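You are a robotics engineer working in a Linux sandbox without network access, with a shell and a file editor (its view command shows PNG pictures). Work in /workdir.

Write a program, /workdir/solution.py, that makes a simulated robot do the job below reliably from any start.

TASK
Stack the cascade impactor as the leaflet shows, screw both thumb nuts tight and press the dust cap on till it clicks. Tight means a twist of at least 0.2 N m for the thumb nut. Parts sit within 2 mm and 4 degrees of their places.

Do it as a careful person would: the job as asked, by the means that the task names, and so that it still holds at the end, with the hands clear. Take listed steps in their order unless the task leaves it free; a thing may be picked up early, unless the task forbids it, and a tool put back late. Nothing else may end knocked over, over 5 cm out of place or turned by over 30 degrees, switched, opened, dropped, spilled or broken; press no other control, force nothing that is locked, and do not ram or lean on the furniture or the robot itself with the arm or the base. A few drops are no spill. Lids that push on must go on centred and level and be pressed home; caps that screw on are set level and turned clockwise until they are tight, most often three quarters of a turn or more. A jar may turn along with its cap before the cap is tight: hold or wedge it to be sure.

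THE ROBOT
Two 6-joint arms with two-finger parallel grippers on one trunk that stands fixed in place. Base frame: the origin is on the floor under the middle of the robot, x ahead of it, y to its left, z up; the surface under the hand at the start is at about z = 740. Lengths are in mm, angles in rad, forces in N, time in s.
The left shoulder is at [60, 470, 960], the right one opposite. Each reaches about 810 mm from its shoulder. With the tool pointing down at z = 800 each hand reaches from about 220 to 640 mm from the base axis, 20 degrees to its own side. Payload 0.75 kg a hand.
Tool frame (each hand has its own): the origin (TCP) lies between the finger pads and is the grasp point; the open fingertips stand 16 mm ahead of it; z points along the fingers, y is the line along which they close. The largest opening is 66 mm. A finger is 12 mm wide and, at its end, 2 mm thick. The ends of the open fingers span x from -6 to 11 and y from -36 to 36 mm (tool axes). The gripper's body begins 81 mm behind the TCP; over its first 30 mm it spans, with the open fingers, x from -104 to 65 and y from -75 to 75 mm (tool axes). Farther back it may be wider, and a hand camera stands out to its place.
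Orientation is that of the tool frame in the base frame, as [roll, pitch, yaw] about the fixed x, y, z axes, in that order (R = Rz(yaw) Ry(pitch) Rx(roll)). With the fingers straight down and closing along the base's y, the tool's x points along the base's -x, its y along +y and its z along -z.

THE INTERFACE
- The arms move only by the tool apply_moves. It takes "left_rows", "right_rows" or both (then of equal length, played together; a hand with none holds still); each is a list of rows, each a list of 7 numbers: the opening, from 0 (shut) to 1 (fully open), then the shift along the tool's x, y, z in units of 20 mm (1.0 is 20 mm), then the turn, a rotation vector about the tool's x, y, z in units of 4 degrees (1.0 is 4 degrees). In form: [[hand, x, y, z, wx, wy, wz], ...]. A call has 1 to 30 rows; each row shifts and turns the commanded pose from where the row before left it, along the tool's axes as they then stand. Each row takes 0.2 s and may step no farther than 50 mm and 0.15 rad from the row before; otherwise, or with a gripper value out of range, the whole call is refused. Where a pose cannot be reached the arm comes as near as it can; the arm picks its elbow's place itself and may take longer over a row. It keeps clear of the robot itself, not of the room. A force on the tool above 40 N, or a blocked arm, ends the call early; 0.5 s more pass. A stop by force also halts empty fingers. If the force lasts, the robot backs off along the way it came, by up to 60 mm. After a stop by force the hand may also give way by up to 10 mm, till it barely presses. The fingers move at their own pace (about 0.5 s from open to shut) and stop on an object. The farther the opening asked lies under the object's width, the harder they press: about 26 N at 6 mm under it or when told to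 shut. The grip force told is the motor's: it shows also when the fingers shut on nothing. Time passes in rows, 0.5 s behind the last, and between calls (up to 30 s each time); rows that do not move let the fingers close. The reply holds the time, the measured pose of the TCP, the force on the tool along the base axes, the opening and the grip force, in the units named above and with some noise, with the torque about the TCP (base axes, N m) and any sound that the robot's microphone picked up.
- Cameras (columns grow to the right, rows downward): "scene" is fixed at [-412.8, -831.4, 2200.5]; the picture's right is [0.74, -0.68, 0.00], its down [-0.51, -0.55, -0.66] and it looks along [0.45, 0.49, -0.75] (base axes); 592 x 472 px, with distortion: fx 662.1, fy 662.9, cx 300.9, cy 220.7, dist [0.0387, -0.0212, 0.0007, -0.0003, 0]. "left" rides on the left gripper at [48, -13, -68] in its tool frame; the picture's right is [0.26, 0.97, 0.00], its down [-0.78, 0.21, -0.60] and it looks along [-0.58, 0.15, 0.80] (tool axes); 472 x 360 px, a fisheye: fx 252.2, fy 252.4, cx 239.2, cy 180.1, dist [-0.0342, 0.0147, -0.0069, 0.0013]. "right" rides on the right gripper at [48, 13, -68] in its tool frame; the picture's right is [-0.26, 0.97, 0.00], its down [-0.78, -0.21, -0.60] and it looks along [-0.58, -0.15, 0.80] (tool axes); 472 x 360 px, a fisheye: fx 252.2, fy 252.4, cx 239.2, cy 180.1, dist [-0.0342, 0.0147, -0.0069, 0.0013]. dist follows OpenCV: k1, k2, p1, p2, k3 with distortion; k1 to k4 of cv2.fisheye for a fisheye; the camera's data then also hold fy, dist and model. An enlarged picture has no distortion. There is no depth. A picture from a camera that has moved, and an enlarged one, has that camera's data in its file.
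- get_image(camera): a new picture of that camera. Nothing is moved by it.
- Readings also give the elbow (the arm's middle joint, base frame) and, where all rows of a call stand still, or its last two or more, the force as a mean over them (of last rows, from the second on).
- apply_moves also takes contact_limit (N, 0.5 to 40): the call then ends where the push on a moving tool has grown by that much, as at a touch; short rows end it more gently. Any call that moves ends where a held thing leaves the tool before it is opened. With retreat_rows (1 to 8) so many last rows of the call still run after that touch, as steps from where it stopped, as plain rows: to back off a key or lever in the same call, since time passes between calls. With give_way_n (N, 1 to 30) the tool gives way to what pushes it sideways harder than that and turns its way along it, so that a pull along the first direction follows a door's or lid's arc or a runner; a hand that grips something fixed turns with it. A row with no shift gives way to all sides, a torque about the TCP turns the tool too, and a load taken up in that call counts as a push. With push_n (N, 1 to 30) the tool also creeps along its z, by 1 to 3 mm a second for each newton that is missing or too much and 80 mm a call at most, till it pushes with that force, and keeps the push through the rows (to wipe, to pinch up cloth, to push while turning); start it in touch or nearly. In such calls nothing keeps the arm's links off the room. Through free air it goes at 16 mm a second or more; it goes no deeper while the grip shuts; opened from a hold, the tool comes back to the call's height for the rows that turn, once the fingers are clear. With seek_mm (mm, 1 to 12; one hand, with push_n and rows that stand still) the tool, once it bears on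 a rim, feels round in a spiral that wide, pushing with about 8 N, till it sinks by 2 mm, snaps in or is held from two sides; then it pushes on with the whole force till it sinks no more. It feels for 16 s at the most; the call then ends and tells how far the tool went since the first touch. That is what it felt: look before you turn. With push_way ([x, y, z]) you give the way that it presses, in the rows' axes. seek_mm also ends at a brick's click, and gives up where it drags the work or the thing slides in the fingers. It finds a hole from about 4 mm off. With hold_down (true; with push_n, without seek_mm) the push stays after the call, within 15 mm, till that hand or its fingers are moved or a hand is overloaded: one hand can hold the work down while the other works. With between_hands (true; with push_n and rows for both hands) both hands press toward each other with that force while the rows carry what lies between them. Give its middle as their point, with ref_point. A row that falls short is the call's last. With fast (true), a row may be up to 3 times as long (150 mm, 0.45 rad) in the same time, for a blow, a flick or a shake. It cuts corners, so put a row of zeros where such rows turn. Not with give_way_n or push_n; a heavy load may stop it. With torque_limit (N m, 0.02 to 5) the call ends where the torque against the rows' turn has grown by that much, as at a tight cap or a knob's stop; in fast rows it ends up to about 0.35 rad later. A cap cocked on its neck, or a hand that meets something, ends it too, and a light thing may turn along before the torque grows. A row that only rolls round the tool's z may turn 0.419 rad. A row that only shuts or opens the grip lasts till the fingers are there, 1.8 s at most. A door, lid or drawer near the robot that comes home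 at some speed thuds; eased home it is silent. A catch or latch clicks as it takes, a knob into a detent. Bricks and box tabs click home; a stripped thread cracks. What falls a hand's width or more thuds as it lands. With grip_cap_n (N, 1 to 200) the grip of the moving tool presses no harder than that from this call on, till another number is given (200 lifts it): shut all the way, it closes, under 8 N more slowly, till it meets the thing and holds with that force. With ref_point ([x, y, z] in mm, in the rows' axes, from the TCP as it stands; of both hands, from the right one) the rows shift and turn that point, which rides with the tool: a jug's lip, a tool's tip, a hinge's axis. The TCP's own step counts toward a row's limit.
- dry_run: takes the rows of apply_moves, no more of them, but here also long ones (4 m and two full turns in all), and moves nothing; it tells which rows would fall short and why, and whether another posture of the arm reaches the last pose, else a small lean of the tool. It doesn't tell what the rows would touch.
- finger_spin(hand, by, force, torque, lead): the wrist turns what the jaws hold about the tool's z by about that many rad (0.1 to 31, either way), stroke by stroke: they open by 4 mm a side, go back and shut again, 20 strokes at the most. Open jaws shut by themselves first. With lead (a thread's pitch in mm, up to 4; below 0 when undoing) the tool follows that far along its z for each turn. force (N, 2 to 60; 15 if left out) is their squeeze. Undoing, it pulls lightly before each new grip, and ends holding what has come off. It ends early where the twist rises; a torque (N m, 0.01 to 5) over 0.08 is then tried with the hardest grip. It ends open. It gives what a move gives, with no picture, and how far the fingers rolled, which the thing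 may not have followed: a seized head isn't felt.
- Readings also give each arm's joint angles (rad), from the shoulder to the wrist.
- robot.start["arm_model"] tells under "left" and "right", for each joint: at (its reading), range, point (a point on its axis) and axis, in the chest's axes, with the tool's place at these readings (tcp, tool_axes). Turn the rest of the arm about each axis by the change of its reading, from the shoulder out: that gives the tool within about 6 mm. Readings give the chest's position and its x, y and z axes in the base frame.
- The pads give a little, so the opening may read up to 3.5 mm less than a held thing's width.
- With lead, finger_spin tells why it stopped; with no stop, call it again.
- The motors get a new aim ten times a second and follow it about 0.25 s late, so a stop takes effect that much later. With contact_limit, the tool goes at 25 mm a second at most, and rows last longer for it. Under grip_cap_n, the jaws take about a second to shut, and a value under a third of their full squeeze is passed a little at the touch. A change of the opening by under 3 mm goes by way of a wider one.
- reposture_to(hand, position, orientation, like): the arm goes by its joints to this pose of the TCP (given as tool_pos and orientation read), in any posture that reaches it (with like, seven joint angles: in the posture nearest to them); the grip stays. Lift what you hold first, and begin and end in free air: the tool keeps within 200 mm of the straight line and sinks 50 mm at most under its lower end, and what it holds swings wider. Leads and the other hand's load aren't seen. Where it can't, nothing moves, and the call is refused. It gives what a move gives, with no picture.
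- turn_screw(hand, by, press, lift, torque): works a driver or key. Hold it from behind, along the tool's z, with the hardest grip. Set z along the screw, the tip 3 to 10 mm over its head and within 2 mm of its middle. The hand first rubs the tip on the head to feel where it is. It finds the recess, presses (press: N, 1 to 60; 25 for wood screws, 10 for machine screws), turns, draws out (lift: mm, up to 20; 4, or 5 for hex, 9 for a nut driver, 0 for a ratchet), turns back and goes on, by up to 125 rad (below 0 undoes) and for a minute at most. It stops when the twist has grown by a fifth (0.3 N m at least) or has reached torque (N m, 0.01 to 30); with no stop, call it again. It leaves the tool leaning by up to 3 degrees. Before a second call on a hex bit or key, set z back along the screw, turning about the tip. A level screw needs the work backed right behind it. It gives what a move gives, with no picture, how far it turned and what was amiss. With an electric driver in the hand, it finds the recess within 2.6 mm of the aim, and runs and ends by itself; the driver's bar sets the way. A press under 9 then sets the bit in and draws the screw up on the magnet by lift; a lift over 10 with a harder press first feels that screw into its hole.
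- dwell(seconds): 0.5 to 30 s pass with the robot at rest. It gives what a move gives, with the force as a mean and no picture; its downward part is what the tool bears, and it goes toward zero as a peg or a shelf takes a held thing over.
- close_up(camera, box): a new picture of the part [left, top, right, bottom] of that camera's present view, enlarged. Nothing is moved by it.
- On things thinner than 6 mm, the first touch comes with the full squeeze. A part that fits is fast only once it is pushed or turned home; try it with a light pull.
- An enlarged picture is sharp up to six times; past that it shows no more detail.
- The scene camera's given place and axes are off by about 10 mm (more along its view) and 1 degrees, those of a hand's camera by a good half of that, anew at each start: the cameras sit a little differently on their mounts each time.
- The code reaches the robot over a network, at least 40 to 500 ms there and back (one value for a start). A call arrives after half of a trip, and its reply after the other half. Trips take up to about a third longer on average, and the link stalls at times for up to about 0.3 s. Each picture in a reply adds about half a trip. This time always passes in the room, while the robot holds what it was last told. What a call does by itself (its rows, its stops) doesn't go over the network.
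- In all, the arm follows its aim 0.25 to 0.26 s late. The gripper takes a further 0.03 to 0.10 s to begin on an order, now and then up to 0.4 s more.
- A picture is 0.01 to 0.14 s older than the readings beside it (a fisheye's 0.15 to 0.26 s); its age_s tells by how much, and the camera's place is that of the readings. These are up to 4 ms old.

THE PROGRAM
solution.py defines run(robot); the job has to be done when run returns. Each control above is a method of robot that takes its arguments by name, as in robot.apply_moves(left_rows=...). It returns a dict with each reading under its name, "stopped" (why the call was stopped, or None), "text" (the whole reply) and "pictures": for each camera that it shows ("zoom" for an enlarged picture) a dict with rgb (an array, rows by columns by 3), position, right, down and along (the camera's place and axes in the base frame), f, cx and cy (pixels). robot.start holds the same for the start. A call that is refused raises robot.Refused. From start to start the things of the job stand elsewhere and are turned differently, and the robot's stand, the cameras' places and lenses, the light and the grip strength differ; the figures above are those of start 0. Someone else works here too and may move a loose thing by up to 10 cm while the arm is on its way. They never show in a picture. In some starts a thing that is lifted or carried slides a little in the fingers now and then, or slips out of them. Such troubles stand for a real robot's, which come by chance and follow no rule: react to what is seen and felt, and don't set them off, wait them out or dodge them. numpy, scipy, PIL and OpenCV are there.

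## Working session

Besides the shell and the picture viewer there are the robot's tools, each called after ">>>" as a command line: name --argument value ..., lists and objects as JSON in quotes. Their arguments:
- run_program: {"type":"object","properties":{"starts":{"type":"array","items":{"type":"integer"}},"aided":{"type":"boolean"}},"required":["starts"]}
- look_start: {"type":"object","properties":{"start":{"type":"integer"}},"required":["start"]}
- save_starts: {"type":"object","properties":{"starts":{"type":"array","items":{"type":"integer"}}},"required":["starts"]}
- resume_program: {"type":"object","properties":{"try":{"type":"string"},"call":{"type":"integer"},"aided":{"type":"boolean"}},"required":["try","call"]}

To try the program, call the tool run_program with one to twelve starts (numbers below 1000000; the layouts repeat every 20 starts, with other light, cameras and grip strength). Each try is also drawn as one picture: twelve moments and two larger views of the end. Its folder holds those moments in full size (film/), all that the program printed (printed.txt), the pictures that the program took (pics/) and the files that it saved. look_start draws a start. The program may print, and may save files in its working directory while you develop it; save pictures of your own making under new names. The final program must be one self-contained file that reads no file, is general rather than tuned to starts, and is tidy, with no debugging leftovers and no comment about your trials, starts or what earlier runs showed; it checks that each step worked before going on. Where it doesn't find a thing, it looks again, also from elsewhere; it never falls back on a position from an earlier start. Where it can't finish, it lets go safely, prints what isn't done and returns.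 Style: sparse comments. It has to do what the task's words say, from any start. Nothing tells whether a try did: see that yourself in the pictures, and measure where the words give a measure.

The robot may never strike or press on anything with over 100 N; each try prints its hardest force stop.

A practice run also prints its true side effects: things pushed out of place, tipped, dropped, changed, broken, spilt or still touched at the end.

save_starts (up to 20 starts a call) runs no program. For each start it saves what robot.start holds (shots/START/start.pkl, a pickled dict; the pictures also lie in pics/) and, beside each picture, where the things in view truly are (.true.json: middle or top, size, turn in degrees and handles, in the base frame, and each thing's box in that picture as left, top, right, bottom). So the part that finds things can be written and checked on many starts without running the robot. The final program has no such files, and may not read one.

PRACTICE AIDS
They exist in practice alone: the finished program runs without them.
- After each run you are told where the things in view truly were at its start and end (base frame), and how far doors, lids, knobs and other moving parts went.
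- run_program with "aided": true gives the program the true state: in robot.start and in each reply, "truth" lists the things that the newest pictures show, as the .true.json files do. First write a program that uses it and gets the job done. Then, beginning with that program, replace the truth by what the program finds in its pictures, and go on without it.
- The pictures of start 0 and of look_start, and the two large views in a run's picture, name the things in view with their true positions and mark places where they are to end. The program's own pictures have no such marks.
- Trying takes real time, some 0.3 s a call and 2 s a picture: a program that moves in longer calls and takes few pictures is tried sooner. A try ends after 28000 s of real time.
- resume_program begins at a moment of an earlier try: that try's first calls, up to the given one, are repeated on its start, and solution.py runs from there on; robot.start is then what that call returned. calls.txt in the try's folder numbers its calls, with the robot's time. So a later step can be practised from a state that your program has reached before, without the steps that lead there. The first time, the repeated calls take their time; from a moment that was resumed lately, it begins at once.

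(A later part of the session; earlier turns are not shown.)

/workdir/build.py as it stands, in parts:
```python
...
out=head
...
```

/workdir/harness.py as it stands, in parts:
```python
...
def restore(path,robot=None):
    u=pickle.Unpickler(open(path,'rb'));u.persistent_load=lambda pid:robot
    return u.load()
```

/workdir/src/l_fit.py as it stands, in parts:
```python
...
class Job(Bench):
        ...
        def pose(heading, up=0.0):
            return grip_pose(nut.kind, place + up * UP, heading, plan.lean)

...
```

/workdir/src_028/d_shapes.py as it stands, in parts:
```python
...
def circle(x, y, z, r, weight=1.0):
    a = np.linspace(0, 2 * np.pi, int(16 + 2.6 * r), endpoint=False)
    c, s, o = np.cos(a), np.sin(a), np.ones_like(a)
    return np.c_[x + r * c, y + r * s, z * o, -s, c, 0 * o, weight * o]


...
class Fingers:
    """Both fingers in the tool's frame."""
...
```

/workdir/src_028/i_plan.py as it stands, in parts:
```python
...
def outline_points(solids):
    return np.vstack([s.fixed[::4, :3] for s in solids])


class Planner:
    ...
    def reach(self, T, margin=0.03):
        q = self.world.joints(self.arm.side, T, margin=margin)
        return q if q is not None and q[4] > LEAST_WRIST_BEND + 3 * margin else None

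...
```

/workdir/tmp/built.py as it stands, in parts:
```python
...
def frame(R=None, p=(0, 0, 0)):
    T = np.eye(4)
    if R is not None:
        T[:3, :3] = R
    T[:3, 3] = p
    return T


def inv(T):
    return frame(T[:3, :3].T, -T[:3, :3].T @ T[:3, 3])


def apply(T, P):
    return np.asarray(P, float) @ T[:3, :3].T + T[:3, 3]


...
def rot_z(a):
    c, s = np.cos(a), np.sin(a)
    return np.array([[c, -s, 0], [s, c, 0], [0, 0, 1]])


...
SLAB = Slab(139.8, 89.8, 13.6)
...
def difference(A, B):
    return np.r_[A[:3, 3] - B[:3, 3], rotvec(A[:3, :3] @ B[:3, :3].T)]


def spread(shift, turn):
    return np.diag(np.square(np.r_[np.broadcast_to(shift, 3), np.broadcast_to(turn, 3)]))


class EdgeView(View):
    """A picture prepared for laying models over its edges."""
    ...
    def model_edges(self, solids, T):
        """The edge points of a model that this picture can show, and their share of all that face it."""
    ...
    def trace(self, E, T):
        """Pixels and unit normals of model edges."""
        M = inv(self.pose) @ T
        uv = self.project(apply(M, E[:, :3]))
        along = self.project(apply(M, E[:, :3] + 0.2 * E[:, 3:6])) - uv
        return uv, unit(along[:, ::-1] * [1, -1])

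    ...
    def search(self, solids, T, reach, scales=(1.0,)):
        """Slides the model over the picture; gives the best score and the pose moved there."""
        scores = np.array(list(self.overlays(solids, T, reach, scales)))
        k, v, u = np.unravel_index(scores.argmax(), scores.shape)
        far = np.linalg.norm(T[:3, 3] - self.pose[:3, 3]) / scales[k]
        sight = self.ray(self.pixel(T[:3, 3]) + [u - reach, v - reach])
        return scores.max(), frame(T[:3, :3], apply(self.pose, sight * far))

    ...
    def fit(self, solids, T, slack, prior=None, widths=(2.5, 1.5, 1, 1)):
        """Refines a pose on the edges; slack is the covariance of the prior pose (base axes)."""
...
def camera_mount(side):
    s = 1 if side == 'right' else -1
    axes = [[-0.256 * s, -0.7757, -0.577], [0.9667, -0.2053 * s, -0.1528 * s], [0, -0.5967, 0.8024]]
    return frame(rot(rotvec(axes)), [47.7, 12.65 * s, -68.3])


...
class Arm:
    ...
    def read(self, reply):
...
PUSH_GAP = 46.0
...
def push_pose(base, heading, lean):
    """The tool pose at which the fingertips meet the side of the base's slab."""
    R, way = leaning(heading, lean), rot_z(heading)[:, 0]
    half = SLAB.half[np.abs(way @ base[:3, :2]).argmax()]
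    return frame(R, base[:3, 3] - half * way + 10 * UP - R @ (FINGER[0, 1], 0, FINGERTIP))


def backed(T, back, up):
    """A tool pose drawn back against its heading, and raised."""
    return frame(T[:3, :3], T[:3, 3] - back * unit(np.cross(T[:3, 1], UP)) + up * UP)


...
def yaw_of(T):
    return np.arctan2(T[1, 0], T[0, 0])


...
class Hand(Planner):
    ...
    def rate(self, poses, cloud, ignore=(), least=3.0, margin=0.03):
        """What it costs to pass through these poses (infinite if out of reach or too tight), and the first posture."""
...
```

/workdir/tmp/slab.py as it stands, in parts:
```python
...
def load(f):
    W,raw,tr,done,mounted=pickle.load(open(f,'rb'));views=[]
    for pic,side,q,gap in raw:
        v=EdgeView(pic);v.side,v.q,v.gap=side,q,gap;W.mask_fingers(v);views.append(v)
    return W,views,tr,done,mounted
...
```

```bash
cd /workdir && cat > tmp/my.py <<'E'
import sys,re,glob,numpy as np
for d in sorted(glob.glob('runs/02[3-9]_*/out.txt')+glob.glob('runs/03*/out.txt')):
    L=open(d).read().split('\n');r={'left':[],'right':[]};side=None
    for i,l in enumerate(L):
        m=re.search(r'== .* (left|right) ',l)
        if m:side=m[1]
        if ' at grip' in l and ' load ' in L[i+1]:
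            v=np.array(re.findall(r'\[([^\]]*)\]',L[i+1])[1].split(),float);r[side].append(v)
    with np.printoptions(precision=1,suppress=True,sign=' ',floatmode='fixed'):
        print(d[5:-8].ljust(14),*[np.median(v,0) if v else None for v in r.values()])
E
python tmp/my.py
```

```text
023_start0     None None
024_start10    [-0.2  0.2  0.1 -0.1 -0.2  0.2] [ 0.2 -0.1 -0.4 -0.1  0.1  0.0]
024_start11    [-0.4  0.3 -0.3 -0.1  0.0  0.1] [ 0.0 -0.1 -0.7 -0.1  0.1  0.0]
024_start13    [-0.1  0.1 -0.5  0.0  0.0  0.1] [ 0.0 -0.2 -0.4  0.0  0.6 -0.1]
024_start14    [ 0.0  0.1 -0.4  0.1  0.1 -0.1] [-0.1 -0.1 -0.9  0.2 -0.4 -0.5]
024_start15    [-0.3  0.1 -0.3  0.1 -0.1 -0.1] [-0.2  0.0 -0.4 -0.2  0.2  0.1]
024_start16    None [ 0.0 -0.1 -0.5  0.2 -0.2 -0.2]
024_start18    [ 0.0  0.1 -0.2  0.0 -0.1  0.0] [-0.2  0.0 -0.3  0.0  0.1  0.0]
024_start19    [ 0.0  0.1 -0.2  0.0  0.0  0.0] [-0.1 -0.2 -0.1  0.2  0.2 -0.2]
024_start2     [-0.2  0.1 -0.5 -0.1  0.0  0.1] [ 0.0 -0.1 -0.5 -0.2  0.1  0.1]
024_start3     [ 0.1  0.1 -0.6 -0.1  0.3 -0.1] [ 0.0 -0.1 -0.5 -0.1 -0.1  0.1]
024_start5     [-0.1  0.1 -0.4  0.0 -0.3  0.0] [ 0.1  0.0 -0.2 -0.1  0.1  0.1]
024_start7     [-0.2  0.0 -0.9 -0.2 -0.4  0.1] [-0.1 -0.1 -0.7  0.0  0.3  0.0]
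025_start1000  [ 0.6  0.2 -1.2  0.1  0.2  0.1] [ 1.9 -0.1 -2.9  1.0  1.9 -1.4]
025_start11    [-0.2  0.2 -0.2 -0.1 -0.1  0.2] [-0.3  0.0 -0.3 -0.2  0.1  0.1]
025_start1107  None [-0.2 -0.2 -0.2  0.1 -0.2  0.1]
025_start1209  [ 0.9  0.0  1.7  0.1  4.7 -0.4] [-0.2 -0.2 -0.3 -0.1  0.6 -0.3]
025_start13    [-0.2  0.1 -0.5  0.1 -0.1 -0.1] [-0.2 -0.1 -0.2  0.0  0.1  0.0]
025_start14    [-0.2  0.2 -0.3 -0.1  0.3  0.0] [-1.0  0.0 -0.9 -0.1 -0.8  0.0]
025_start16    [ 0.2  0.2 -0.1 -0.1  0.0 -0.1] [ 0.0  0.0 -0.2 -0.1 -0.1  0.1]
025_start23    [ 0.3  0.0 -0.5  0.0  0.0  0.0] [-0.1 -0.2 -0.8  0.0 -0.2  0.0]
025_start28    [-0.2  0.2 -0.4 -0.2  0.1  0.3] [ 0.1 -0.1 -0.5 -0.1  0.2  0.1]
025_start29    [-0.1  0.1 -0.1  0.0  0.0  0.0] [-0.1 -0.1 -0.5 -0.1  0.2  0.0]
025_start32    [ 0.4  0.1 -0.6 -0.1  0.0  0.1] [-0.1 -0.1  0.0 -0.1  0.8  0.0]
025_start37    [-0.4  0.2 -0.3 -0.2 -0.1  0.3] [ 0.1 -0.1 -0.4  0.0  0.3  0.0]
026_start2000  [ 0.1  0.0 -0.2  0.9 -0.1 -0.4] [-0.2 -0.1 -0.3  0.0  0.1 -0.1]
026_start2005  [-0.2  0.1 -0.4  0.0  0.2  0.0] [ 0.2 -0.1 -0.4  0.1  0.4  0.0]
026_start2008  None [-0.2 -0.2 -0.6 -0.2 -0.5  0.0]
026_start2012  [-0.1  0.2 -0.6 -0.2  0.1  0.2] [-0.2 -0.1 -0.2  0.0  0.3  0.0]
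026_start2016  [ 0.1  0.3 -0.2 -0.2  0.3  0.1] [ 0.0 -0.1 -0.4 -0.1  0.0  0.0]
026_start2019  [-0.1  0.0 -0.2  0.2  0.2 -0.1] [ 0.2 -0.1 -0.3 -0.1  0.4 -0.1]
026_start3004  [ 0.0  0.1 -0.4  0.2  0.0 -0.1] [ 0.1 -0.1 -0.3 -0.1  0.0  0.1]
026_start3010  [-0.3  0.9 -0.2 -0.2 -0.3  0.3] [-0.1 -0.1 -0.3  0.0  0.0 -0.1]
027_start40    [-0.1  0.2 -0.1  0.1  0.2 -0.1] [-0.1  0.0 -0.5 -0.1  0.1  0.1]
027_start41    [-0.2  0.0 -0.5 -0.1 -0.3  0.0] [ 0.1 -0.1 -0.3 -0.2  0.1  0.0]
027_start42    [-0.2  0.2 -0.5 -0.2 -0.5  0.3] [ 0.1 -0.1 -0.1 -0.1  0.2  0.0]
027_start44    [-0.2  0.2 -0.5 -0.4  0.1  0.1] [-0.1  0.0 -0.3 -0.1  0.2  0.1]
027_start45    [-0.2  0.3  0.0 -0.2  0.2  0.2] [-0.3 -0.1  0.0 -0.1 -0.1  0.1]
027_start46    [-0.3  0.2 -0.4 -0.1 -0.6  0.0] [-0.1  0.0 -0.5  0.1 -0.2 -0.1]
027_start47    [-0.2  0.0 -0.5  0.1 -0.1 -0.1] [-0.1  0.0 -0.4  0.1  0.2 -0.1]
027_start50    [-0.3  0.1  0.3  0.0  0.0 -0.2] [ 0.2 -0.1 -0.3 -0.2  0.1  0.0]
027_start53    [-0.2  0.2 -0.4 -0.1 -0.1  0.1] [ 0.0 -0.3 -0.4  0.2  0.2 -0.1]
027_start55    [-0.1  0.1 -0.2  0.0 -0.2 -0.1] [-0.1 -0.1 -0.2  0.1  0.3  0.0]
027_start58    [-0.4  0.2 -0.6 -0.2 -0.6  0.3] [-0.2  0.0 -0.3  0.1 -0.1 -0.1]
027_start59    [-0.3  0.2 -0.5  0.2 -0.1 -0.1] [-0.5  0.0 -0.4  0.0  0.3  0.0]
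029_start68    [ 0.2  2.8 -0.6  0.1  0.2 -0.2] [-0.4 -0.2 -0.4 -0.1 -0.2  0.1]
029_start71    [-0.2  0.2 -0.1 -0.1 -0.1  0.1] [-0.1 -0.1 -0.6 -0.1  0.2  0.1]
029_start73    [-0.4  0.2 -0.2 -0.2 -0.3  0.2] [-0.5 -0.2 -0.6  0.1  0.1  0.0]
029_start74    [ 0.0  0.1  0.0  0.0  0.0  0.0] [-0.6 -0.1 -0.4  0.0  0.1  0.0]
```

```bash
cd /workdir && export OMP_NUM_THREADS=1 && sed -n 120,160p src/d_shapes.py && cat > tmp/mnt.py <<'E'
import sys,glob,pickle,os;sys.path[:0]=['/workdir/src','/workdir']
from harness import *
from l_fit import *
def first(d,n=30):
    out=[]
    with open(d+'/log.pkl','rb') as f:
        for _ in range(n):
            try:out.append(pickle.load(f))
            except Exception:break
    return out
if __name__=='__main__':
    D={}
    for d in sorted(glob.glob('runs/02[4-9]_*')):
        if not os.path.exists(d+'/log.pkl'):continue
        L=first(d)
        for side in('left','right'):
            ps=[];gap=66
            for x in L:
                gap=x['r'].get(side+'_finger_gap',gap)
                if x['name']=='get_image' and side in x['r']['pictures']:ps.append((x['r']['pictures'][side],gap))
            if len(ps)>=6:D[d[5:],side]=ps[:6]
    pickle.dump(D,open('tmp/mnt.pkl','wb'));print(len(D))
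E
python tmp/mnt.py && cat > tmp/mnt2.py <<'E'
import sys,pickle;sys.path[:0]=['/workdir/src','/workdir']
from l_fit import *
np.set_printoptions(precision=1,suppress=True,linewidth=200)
D=pickle.load(open('tmp/mnt.pkl','rb'));ims=[]
for key in [('029_start68','left'),('026_start3010','left')]:
    nominal=camera_mount(key[1]);row=[]
    for p,gap in D[key]:
        view=EdgeView(p);view.pose,fingers=nominal,[Fingers(gap)]
        s,T=view.search(fingers,np.eye(4),45,np.arange(0.84,1.19,0.02))
        f=view.fit(fingers,T,spread(5.0,0.006),np.eye(4))
        print(key,gap,round(float(s),2),T[:3,3],round(f.match,2),difference(f.pose,np.eye(4))*[1,1,1,1e3,1e3,1e3],f.points)
        im=cv2.resize(p['rgb'],None,fx=2,fy=2,interpolation=cv2.INTER_CUBIC)
        uv,_=view.trace(view.model_edges(fingers,f.pose)[0],f.pose)
        for u in uv:cv2.circle(im,tuple(np.round(u*2+.5).astype(int)),1,(255,0,0),-1)
        row.append(im[300:,100:850])
    ims.append(np.hstack(row[:2]))
cv2.imwrite('tmp/a.png',np.vstack(ims)[...,::-1])
E
python tmp/mnt2.py
```

```text
FINGERTIP = 15.6
# Sections of a finger: distance from the tip, x from and to, y from and to (beyond half the gap).
FINGER = np.array([[0, -1.2, 8.6, 0, 2], [14, -6.2, 11.5, 1.4, 8.2], [28, -11.2, 14.4, 2.8, 14.3],
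                   [45, -17.2, 18, 4.5, 21.8], [52, -20.5, 21, 5, 25], [58, -24, 26, 5.3, 27],
                   [68, -29, 29.5, 6.3, 28.5], [76, -27, 27, 7, 29], [90, -21, 21, 7, 29]])


class Fingers:
    """Both fingers in the tool's frame."""

    def __init__(self, gap):
        self.half = max(gap, 0) / 2

    def corner(self, section, x, y, side):
        row = FINGER[section]
        return row[1 + x], side * (self.half + row[3 + y]), FINGERTIP - row[0]

    def sections(self, side):
        return np.array([[self.corner(k, x, y, side) for x in (0, 1) for y in (0, 1)] for k in range(len(FINGER))])

    def edges(self, eye):
        lines = (((0, 1, 0), (0, 0, 0)), ((0, 0, 0), (3, 0, 0)), ((0, 1, 1), (2, 1, 1)))
        return np.vstack([segment(self.corner(*a, side), self.corner(*b, side), spacing=1.0)
                          for side in (-1, 1) for a, b in lines])

    def hides(self, P, D, reach):
        return np.zeros(len(P), bool)


class SolidFingers(Fingers):
    def hides(self, P, D, reach):
        t = np.maximum(reach[:, None] - np.arange(15, 125, 3.0), 0)
        X = P[:, None] + t[..., None] * D[:, None]
        s, y = FINGERTIP - X[..., 2], np.abs(X[..., 1]) - self.half
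        x0, x1, y0, y1 = (np.interp(s, FINGER[:, 0], FINGER[:, k]) for k in range(1, 5))
        return ((s > -1) & (X[..., 0] > x0 - 1) & (X[..., 0] < x1 + 1) & (y > y0 - 0.3) & (y < y1 + 1)).any(1)


def unhidden(solids, P, eye):
96
('029_start68', 'left') 66.0 0.78 [0.4 8.  0.5] 0.83 [  2.1   7.   -4.4   3.1   7.8 -17.4] 174
('029_start68', 'left') 66.0 0.77 [0.4 8.  0.5] 0.83 [  2.1   7.   -4.3   4.8   8.3 -17.4] 174
('029_start68', 'left') 66.0 0.68 [0.4 8.  0.5] 0.69 [ 2.4  7.3 -3.5  4.4  4.7 -4.4] 174
('029_start68', 'left') 66.0 0.73 [0.4 8.  0.5] 0.8 [  2.2   7.   -4.6   3.6   7.3 -15.9] 174
('029_start68', 'left') 66.0 0.69 [0.4 8.  0.5] 0.7 [ 2.4  7.2 -3.9  3.2  5.8 -7.5] 174
('029_start68', 'left') 66.0 0.7 [0.4 8.  0.5] 0.76 [  2.1   7.   -4.4   3.9   4.5 -15.3] 174
('026_start3010', 'left') 65.9 0.57 [ -0.2 -11.6  -4.9] 0.56 [ -2.1 -13.2  -2.1  -3.3   2.6   2.5] 174
('026_start3010', 'left') 65.9 0.66 [  0.7 -12.1  -7.8] 0.35 [  0.1 -13.6  -8.   -0.9   2.1   1.4] 174
('026_start3010', 'left') 65.9 0.56 [  0.7 -12.1  -7.8] 0.43 [ -0.9 -12.9  -6.   -2.    2.8   0.6] 174
('026_start3010', 'left') 65.9 0.6 [  0.1 -11.8  -6.5] 0.34 [ -1.4 -12.6  -4.8  -2.8   1.8   2.6] 174
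('026_start3010', 'left') 65.9 0.52 [  0.7 -12.1  -7.8] 0.3 [  0.3 -13.   -9.3  -0.8   2.1   2. ] 174
('026_start3010', 'left') 65.9 0.6 [ -0.8 -12.4  -3.4] 0.69 [  1.1 -15.2  -8.4  -2.7   1.5   8.7] 174
```

View /workdir/tmp/a.png

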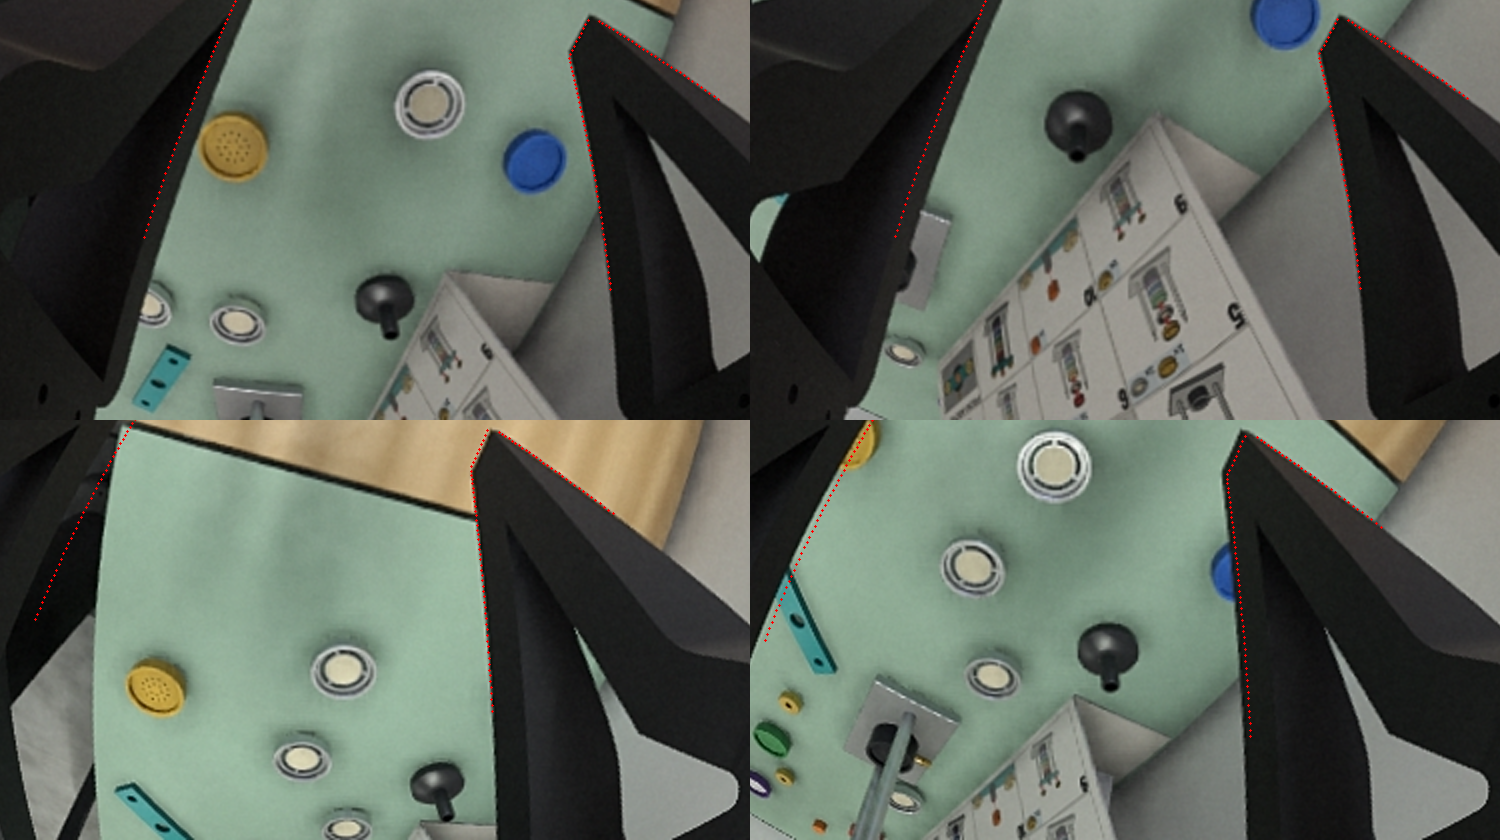

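```bash
cd /workdir && export OMP_NUM_THREADS=1 && cat src/b_cam.py; ls -la --time-style=full-iso runs/029_*/out.txt runs/029_*/film.png runs/029_*/state_0_*; ls -la --time-style=full-iso runs/028_*/film.png; uptime; free -m; sed -n '393,402p;779,900p' runs/029_start73/out.txt | grep -v " sight " | cut -c1-200
```

```text
from a_geom import *
import cv2


class View:
    """A picture with its fisheye lens; points are in the camera's frame (x right, y down, z ahead)."""

    def __init__(self, pic):
        self.rgb = np.ascontiguousarray(pic['rgb'], np.uint8)
        self.h, self.w = self.rgb.shape[:2]
        self.f = np.array([pic['f'], pic['fy']], float)
        self.c = np.array([pic['cx'], pic['cy']], float)
        self.dist = np.array(pic['dist'], float)
        self.pose = frame(np.c_[pic['right'], pic['down'], pic['along']], pic['position'])

    def stretch(self, angle):
        k, s = self.dist, angle * angle
        return 1 + s * (k[0] + s * (k[1] + s * (k[2] + s * k[3])))

    def project(self, P):
        r = np.maximum(np.hypot(P[..., 0], P[..., 1]), 1e-9)
        angle = np.minimum(np.arctan2(r, P[..., 2]), 1.6)
        return P[..., :2] * (angle * self.stretch(angle) / r)[..., None] * self.f + self.c

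    def ray(self, uv):
        m = (uv - self.c) / self.f
        angle = r = max(np.linalg.norm(m), 1e-9)
        for _ in range(6):
            angle = r / self.stretch(angle)
        return np.r_[m / r * np.sin(angle), np.cos(angle)]

    def pixel(self, P):
        return self.project(apply(inv(self.pose), P))
-rw-r--r-- 1 agent agent  975017 1970-01-01 00:00:00.000000000 +0000 runs/029_start68/film.png
-rw-r--r-- 1 agent agent   56730 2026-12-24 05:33:47.306708670 +0000 runs/029_start68/out.txt
-rw-r--r-- 1 agent agent 1012520 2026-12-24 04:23:36.858872215 +0000 runs/029_start68/state_0_28.pkl
-rw-r--r-- 1 agent agent 1068465 1970-01-01 00:00:00.000000000 +0000 runs/029_start71/film.png
-rw-r--r-- 1 agent agent   37516 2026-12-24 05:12:58.950079187 +0000 runs/029_start71/out.txt
-rw-r--r-- 1 agent agent 1012520 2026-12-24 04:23:37.769718297 +0000 runs/029_start71/state_0_28.pkl
-rw-r--r-- 1 agent agent 1081472 1970-01-01 00:00:00.000000000 +0000 runs/029_start73/film.png
-rw-r--r-- 1 agent agent   55622 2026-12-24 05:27:24.231806304 +0000 runs/029_start73/out.txt
-rw-r--r-- 1 agent agent 1012520 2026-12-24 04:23:33.937517456 +0000 runs/029_start73/state_0_28.pkl
-rw-r--r-- 1 agent agent 1034072 1970-01-01 00:00:00.000000000 +0000 runs/029_start74/film.png
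-rw-r--r-- 1 agent agent   39610 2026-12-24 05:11:53.549921039 +0000 runs/029_start74/out.txt
-rw-r--r-- 1 agent agent 1012520 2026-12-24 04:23:34.841951373 +0000 runs/029_start74/state_0_28.pkl
-rw-r--r-- 1 agent agent 1115168 1970-01-01 00:00:00.000000000 +0000 runs/028_start60/film.png
-rw-r--r-- 1 agent agent 1149333 1970-01-01 00:00:00.000000000 +0000 runs/028_start63/film.png
-rw-r--r-- 1 agent agent 1055967 1970-01-01 00:00:00.000000000 +0000 runs/028_start66/film.png
-rw-r--r-- 1 agent agent 1014869 1970-01-01 00:00:00.000000000 +0000 runs/028_start68/film.png
-rw-r--r-- 1 agent agent 1090820 1970-01-01 00:00:00.000000000 +0000 runs/028_start69/film.png
-rw-r--r-- 1 agent agent 1064738 1970-01-01 00:00:00.000000000 +0000 runs/028_start71/film.png
-rw-r--r-- 1 agent agent 1137396 1970-01-01 00:00:00.000000000 +0000 runs/028_start72/film.png
-rw-r--r-- 1 agent agent 1088941 1970-01-01 00:00:00.000000000 +0000 runs/028_start73/film.png
-rw-r--r-- 1 agent agent 1032016 1970-01-01 00:00:00.000000000 +0000 runs/028_start74/film.png
-rw-r--r-- 1 agent agent 1079357 1970-01-01 00:00:00.000000000 +0000 runs/028_start76/film.png
-rw-r--r-- 1 agent agent 1160598 1970-01-01 00:00:00.000000000 +0000 runs/028_start77/film.png
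-rw-r--r-- 1 agent agent 1199715 1970-01-01 00:00:00.000000000 +0000 runs/028_start78/film.png
 05:36:55 up 16:26,  0 users,  load average: 0.20, 0.13, 0.11
               total        used        free      shared  buff/cache   available
Mem:            3984         395        1901          13        1947        3589
Swap:              0           0           0
522 wring [ 0. -1. 24. 16.  8. 13. 20. 36. 40.]
528 look right [] 2 [-0.1 -0.1  0.1 -1.8  0.  -0.3]
531 shove [24.9 45.3 -0.4] [ -3.3 -12.4   4.6]
533 shove [35.4 81.2 -0.4] [ -4.5 -13.8   4.5]
536 look right ['base'] 0 [ 0.   0.  -0.1  1.  -0.5 -0. ]
536 SETBACK the base is not where it was pushed
568 review [('dust cap', 2), ('base', 0), ('thumb nut', 3)] lost ['base']
568 found [('base', True, 11, array([445. , 108.4, -98.6]))]
569 == thumb nut right [6.6 2.4 3.3] [29.9 41.5 35.   0.   2.1]
571 look right [] 2 [-0.2  0.  -0.3 -1.1 -2.4  0.2]
971 look left [] 1 [ 0.  -0.  -0.2  0.5  3.3 -0.3]
977 press 8 [ 1.6 -2.7  4.9] [ 0.1 -0.  -0.1] True
978 press 12 [ 3.1 -3.3  9.4] [ 0.1  0.1 -0.1] True
979 press 16 [ 1.8 -1.8  9.7] [ 0.   0.3 -0.1] True
980 press 20 [-3.5  3.4 10. ] [ 0.   0.3 -0.1] True
981 press 24 [-2.3  1.8 12.6] [-0.2  0.5 -0.1] True
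986 look left [] 1 [ 0.   0.  -0.   2.4 -0.9  0.4]
989 look left [] 1 [-0.1 -0.1 -0.  -2.4 -0.2 -0.3]
993 look right [] 1 [-0.  -0.  -0.1  0.8  0.5  0.4]
993 bow [-0.8 -0.9] [-0.9 -1.1] [-1.3 -0.9] [-1.5 -1. ] [-1.5 -0.9] [-1.5 -1. ] [-1.3 -0.8] [-0.8 -0.6]
993 draw green stage left [ 0.9 75. ]
998 look left [] 1 [-0.2  0.1 -0.3  0.1 -2.3 -0.2]
1005 drawn [-0.4 -1.3  0.1] 49.3
1011 look left [] 1 [0.2 0.  0.4 1.5 2.8 0.4]
1014 look left [] 1 [-0.1 -0.1 -0.2 -0.9 -1.1  0.1]
1018 look right [] 1 [-0.   0.  -0.1  0.3  0.   0.3]
1018 bow [-0.6 -0.8] [-0.8 -1. ] [-1.2 -0.7] [-1.3 -0.7] [-1.5 -0.7] [-1.4 -0.7] [-1.3 -0.7] [-0.9 -0.6]
1018 draw yellow stage left [ 1.2 75. ]
1023 look left [] 1 [-0.1  0.2  0.3 -2.4 -0.  -0.3]
1032 drawn [-0.3 -0.9 -0. ] 49.0
1038 look left [] 1 [ 0.1 -0.1  0.   3.   0.9  0.5]
1041 look left [] 1 [-0.1 -0.1 -0.3 -1.8 -0.4  0. ]
1045 look right [] 1 [-0.   0.  -0.   0.2  0.   0.3]
1045 bow [-0.7 -0.8] [-0.9 -1. ] [-1.1 -0.8] [-1.3 -0.8] [-1.4 -0.7] [-1.3 -0.8] [-1.2 -0.8] [-0.8 -0.6]
1045 draw collection plate left [ 1.2 75. ]
1050 look left [] 1 [-0.2  0.1  0.3 -0.1 -1.6 -0.3]
1057 drawn [-1.2 -1.3  0.2] 49.6
1063 look left [] 1 [ 0.2  0.2 -0.1  1.   1.5  0.5]
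1066 look left [] 1 [ 0.  -0.1 -0.2 -1.5 -0.7 -0.3]
1070 look right [] 1 [-0.   0.  -0.1 -0.6  0.6  0. ]
```

```bash
cd /workdir && export OMP_NUM_THREADS=1 && ls runs/029_start73/state*; sed -n '779,1100p' runs/029_start73/out.txt | grep "bow\|draw" | cut -c1-200; cat > tmp/pb.py <<'E'
import sys,glob;sys.path[:0]=['/workdir/src','/workdir']
from harness import *
from l_fit import *
np.set_printoptions(precision=1,suppress=True,linewidth=200)
job=restore(glob.glob('runs/029_start73/state_14_*')[0]);world=job.world;base=world.base
heading,before=job.shoves[-1];print(len(job.shoves),np.degrees(heading),before[:3,3],world.x[base.slot])
far=difference(world.pose(base), before)[:3] @ rot_z(heading)[:, 0];print(far)
T=world.pose(base)
for far in (far,60,45):
  for k in range(4):
    h = yaw_of(T) + k * np.pi / 2
    if np.cos(h-heading)>-.7:continue
    way = rot_z(h)[:, 0]
    after = frame(None, far * way) @ T
    print(np.degrees(h),-apply(inv(world.leaflet) @ after, outline_points([SLAB]))[:, 0].max())
    for hand, lean in itertools.product(job.hands, np.radians((25, 35, 45, 52,60,68))):
        G, cloud = push_pose(T, h, lean), hand.cloud(PUSH_GAP)
        print(hand.arm.side,np.degrees(lean).round(),hand.rate([backed(G, 30, 40), backed(G, 10, 0)], cloud)[0],hand.rate([G, backed(G, -far - 12, 0)], cloud, [base])[0],[hand.reach(P,.03) is not None for P in (backed(G, 30, 40),G,backed(G, -far - 12, 0))])
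E
python tmp/pb.py; cat src/i_plan.py
```

```text
runs/029_start73/state_0_28.pkl
runs/029_start73/state_10_290.pkl
runs/029_start73/state_11_320.pkl
runs/029_start73/state_12_524.pkl
runs/029_start73/state_13_922.pkl
runs/029_start73/state_14_983.pkl
runs/029_start73/state_1_50.pkl
runs/029_start73/state_2_77.pkl
runs/029_start73/state_3_101.pkl
runs/029_start73/state_4_122.pkl
runs/029_start73/state_5_164.pkl
runs/029_start73/state_6_185.pkl
runs/029_start73/state_7_210.pkl
runs/029_start73/state_8_229.pkl
runs/029_start73/state_9_254.pkl
runs/029_start73/state_x_536.pkl
993 bow [-0.8 -0.9] [-0.9 -1.1] [-1.3 -0.9] [-1.5 -1. ] [-1.5 -0.9] [-1.5 -1. ] [-1.3 -0.8] [-0.8 -0.6]
993 draw green stage left [ 0.9 75. ]
1005 drawn [-0.4 -1.3  0.1] 49.3
1018 bow [-0.6 -0.8] [-0.8 -1. ] [-1.2 -0.7] [-1.3 -0.7] [-1.5 -0.7] [-1.4 -0.7] [-1.3 -0.7] [-0.9 -0.6]
1018 draw yellow stage left [ 1.2 75. ]
1032 drawn [-0.3 -0.9 -0. ] 49.0
1045 bow [-0.7 -0.8] [-0.9 -1. ] [-1.1 -0.8] [-1.3 -0.8] [-1.4 -0.7] [-1.3 -0.8] [-1.2 -0.8] [-0.8 -0.6]
1045 draw collection plate left [ 1.2 75. ]
1057 drawn [-1.2 -1.3  0.2] 49.6
1070 bow [-0.7 -0.8] [-0.8 -1. ] [-1.1 -0.8] [-1.3 -0.8] [-1.4 -0.8] [-1.4 -0.9] [-1.2 -0.8] [-0.9 -0.6]
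1070 draw yellow stage left [ 1.9 75. ]
1082 drawn [-0.3 -1.1  0.5] 49.0
1095 bow [-0.7 -0.9] [-0.8 -1. ] [-1.  -0.8] [-1.2 -0.7] [-1.2 -0.6] [-1.1 -0.6] [-1.  -0.8] [-0.7 -0.6]
1095 draw green stage left [ 1.8 75. ]
1107 drawn [-0.1 -0.6 -0.1] 49.3
1120 bow [-0.7 -0.9] [-0.8 -0.9] [-1.1 -0.7] [-1.3 -0.7] [-1.4 -0.6] [-1.3 -0.7] [-1.2 -0.8] [-0.9 -0.6]
1120 draw green stage left [ 1.9 75. ]
1134 drawn [-0.7 -1.1  0. ] 49.3
1147 bow [-0.7 -0.8] [-1. -1.] [-1.2 -0.7] [-1.3 -0.7] [-1.3 -0.6] [-1.2 -0.7] [-1.1 -0.6] [-0.8 -0.5]
1 84.52475961721186 [423.3  24.6 740. ] [442.4 106.1  -1.7]
82.93017925225448
-98.67519980602215 39.129840614287154
left 25.0 inf inf [True, True, True]
left 35.0 inf inf [True, True, True]
left 45.0 inf inf [True, True, True]
left 52.0 inf inf [True, True, True]
left 60.0 inf inf [True, True, True]
left 68.0 2.0371248612194934 inf [True, True, True]
right 25.0 inf inf [False, False, False]
right 35.0 inf inf [False, False, False]
right 45.0 inf inf [False, False, False]
right 52.0 inf inf [False, False, False]
right 60.0 inf inf [False, False, False]
right 68.0 inf inf [False, False, False]
-98.67519980602215 35.67121423050019
left 25.0 inf inf [True, True, True]
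left 35.0 inf inf [True, True, True]
left 45.0 inf inf [True, True, True]
left 52.0 inf inf [True, True, True]
left 60.0 inf inf [True, True, True]
left 68.0 2.0371248612194934 inf [True, True, True]
right 25.0 inf inf [False, False, False]
right 35.0 inf inf [False, False, False]
right 45.0 inf inf [False, False, False]
right 52.0 inf inf [False, False, False]
right 60.0 inf inf [False, False, False]
right 68.0 inf inf [False, False, False]
-98.67519980602215 33.408720109277674
left 25.0 inf inf [True, True, True]
left 35.0 inf inf [True, True, True]
left 45.0 inf inf [True, True, True]
left 52.0 inf inf [True, True, True]
left 60.0 inf inf [True, True, True]
left 68.0 2.0371248612194934 inf [True, True, True]
right 25.0 inf inf [False, False, False]
right 35.0 inf inf [False, False, False]
right 45.0 inf inf [False, False, False]
right 52.0 inf inf [False, False, False]
right 60.0 inf inf [False, False, False]
right 68.0 inf inf [False, False, False]
from h_arm import *
import itertools

STAND_FRONT, STAND_TOP, WALL_BEHIND_LEAFLET = 178.0, 840.0, 120.0
LEAST_WRIST_BEND = 0.24


def prism(outline, y_from, y_to, spacing=11.0):
    """Points over a body with this (x, z) outline."""
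    outline = np.array(outline, float)
    rim = np.vstack([np.linspace(a, b, int(np.linalg.norm(b - a) / spacing) + 1, endpoint=False)
                     for a, b in zip(outline, np.roll(outline, -1, 0))])
    ys = np.linspace(y_from, y_to, int((y_to - y_from) / spacing) + 2)
    return np.array([(x, y, z) for x, z in rim for y in ys] +
                    [(x, y, z) for x, z in (rim[::2] + rim.mean(0)) / 2 for y in (y_from, y_to)])


def hand_body(side):
    y = 15 if side == 'right' else -15
    return np.vstack([prism([(-20, -70), (20, -70), (20, -100), (-20, -100)], -76, 76),
                      prism([(42, -77), (55, -67), (70, -86), (55, -98), (25, -110)], y - 11, y + 11),
                      prism([(-20, -90), (-105, -97), (-118, -119), (-80, -142), (-25, -125)], -29, 29),
                      prism([(-28, -110), (28, -110), (28, -225), (-28, -225)], -30, 30, 20)])


def finger_points(gap):
    sections = np.concatenate([Fingers(gap).sections(side) for side in (-1, 1)], 1)
    return np.vstack([sections, (sections[1:] + sections[:-1]) / 2]).reshape(-1, 3)


def outline_points(solids):
    return np.vstack([s.fixed[::4, :3] for s in solids])


class Planner:
    """Keeps one arm, and what it holds, clear of the room."""

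    def __init__(self, arm):
        self.arm, self.world = arm, arm.world
        self.body = hand_body(arm.side)

    def cloud(self, gap, load=None, grip=None):
        held = [apply(grip, outline_points(load.solids))] if load else []
        return np.vstack([self.body, finger_points(gap), *held])

    def reach(self, T, margin=0.03):
        q = self.world.joints(self.arm.side, T, margin=margin)
        return q if q is not None and q[4] > LEAST_WRIST_BEND + 3 * margin else None

    def clearance(self, postures, cloud, ignore=(), table=True):
        world, side = self.world, self.arm.side
        P, girth = [], []
        for q in postures:
            T = world.tool(side, q)
            P += [apply(T, cloud), np.linspace(apply(T, (0, 0, -HAND_LENGTH)), elbow_of(side, q), 12)]
            girth += [np.zeros(len(cloud)), np.full(12, 45.0)]
        P, girth = np.vstack(P), np.concatenate(girth)
        x, y, z = apply(inv(world.leaflet), P).T
        face = z * np.sin(LEAFLET_LEAN) - x * np.cos(LEAFLET_LEAN)
        gaps = [beyond(face - 8, np.abs(y) - LEAFLET_HALF_WIDTH - 12, z - LEAFLET_HEIGHT, x - 120) - girth,
                beyond(P[:, 0] - STAND_FRONT, P[:, 2] - STAND_TOP) - girth,
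                world.leaflet[0, 3] + WALL_BEHIND_LEAFLET - P[:, 0] - girth]
        if table:
            gaps.append(P[:, 2] - TABLE - girth)
        for thing in world.on_table():
            T = world.pose(thing)
            near = P[:, 2] - girth < TABLE + thing.kind.height + 70
            near &= np.hypot(P[:, 0] - T[0, 3], P[:, 1] - T[1, 3]) - girth < thing.kind.radius + 30
            if thing not in ignore and near.any():
                gaps.append(distance(thing.solids, apply(inv(T), P[near])) - girth[near])
        return min(g.min() for g in gaps)

    def route(self, goal, margin=14.0, detours=()):
        """Joint waypoints to the goal by the shortest way that stays clear."""
        arm = self.arm
        cloud = self.cloud(max(arm.gap, arm.opening), arm.load, arm.grip)
        nodes = [arm.q, goal, arm.rest]
        for q in (arm.q, goal, (arm.q + goal) / 2):
            T = self.world.tool(arm.side, q)
            inward = unit((SHOULDER[arm.side] - T[:3, 3]) * [1, 1, 0])
            shifts = (0, 90 * inward, -70 * T[:3, 2] * [1, 1, 0], *detours)
            for rise, shift in itertools.product((0, 35, 80, 150, 230), shifts):
                via = self.reach(frame(T[:3, :3], T[:3, 3] + rise * UP + shift))
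                if via is not None and self.clearance([via], cloud) > margin:
                    nodes.append(via)
        ends = [min(self.clearance([q], cloud) - 2, margin) for q in nodes[:2]]
        length = np.array([[joint_distance(a, b) for b in nodes] for a in nodes])
        slack = {}

        def spare(i, j):
            if (i, j) not in slack:
                wanted = min([margin] + [ends[k] for k in (i, j) if k < 2])
                slack[i, j] = self.clearance(np.linspace(nodes[i], nodes[j], int(length[i, j] / 12) + 2), cloud) - wanted
            return slack[i, j]

        paths = [(0, *vias, 1) for n in range(3) for vias in itertools.permutations(range(2, len(nodes)), n)]
        for path in sorted(paths, key=lambda p: sum(length[leg] + 10 for leg in zip(p, p[1:]))):
            if all(spare(*leg) >= 0 for leg in zip(path, path[1:])):
                return [nodes[k] for k in path[1:]]
        if not detours:
            return self.route(goal, 9.0, [35 * rot_z(a)[:, 0] for a in np.radians(range(0, 360, 60))])
        raise Setback(f'no free way for the {arm.side} arm')
```

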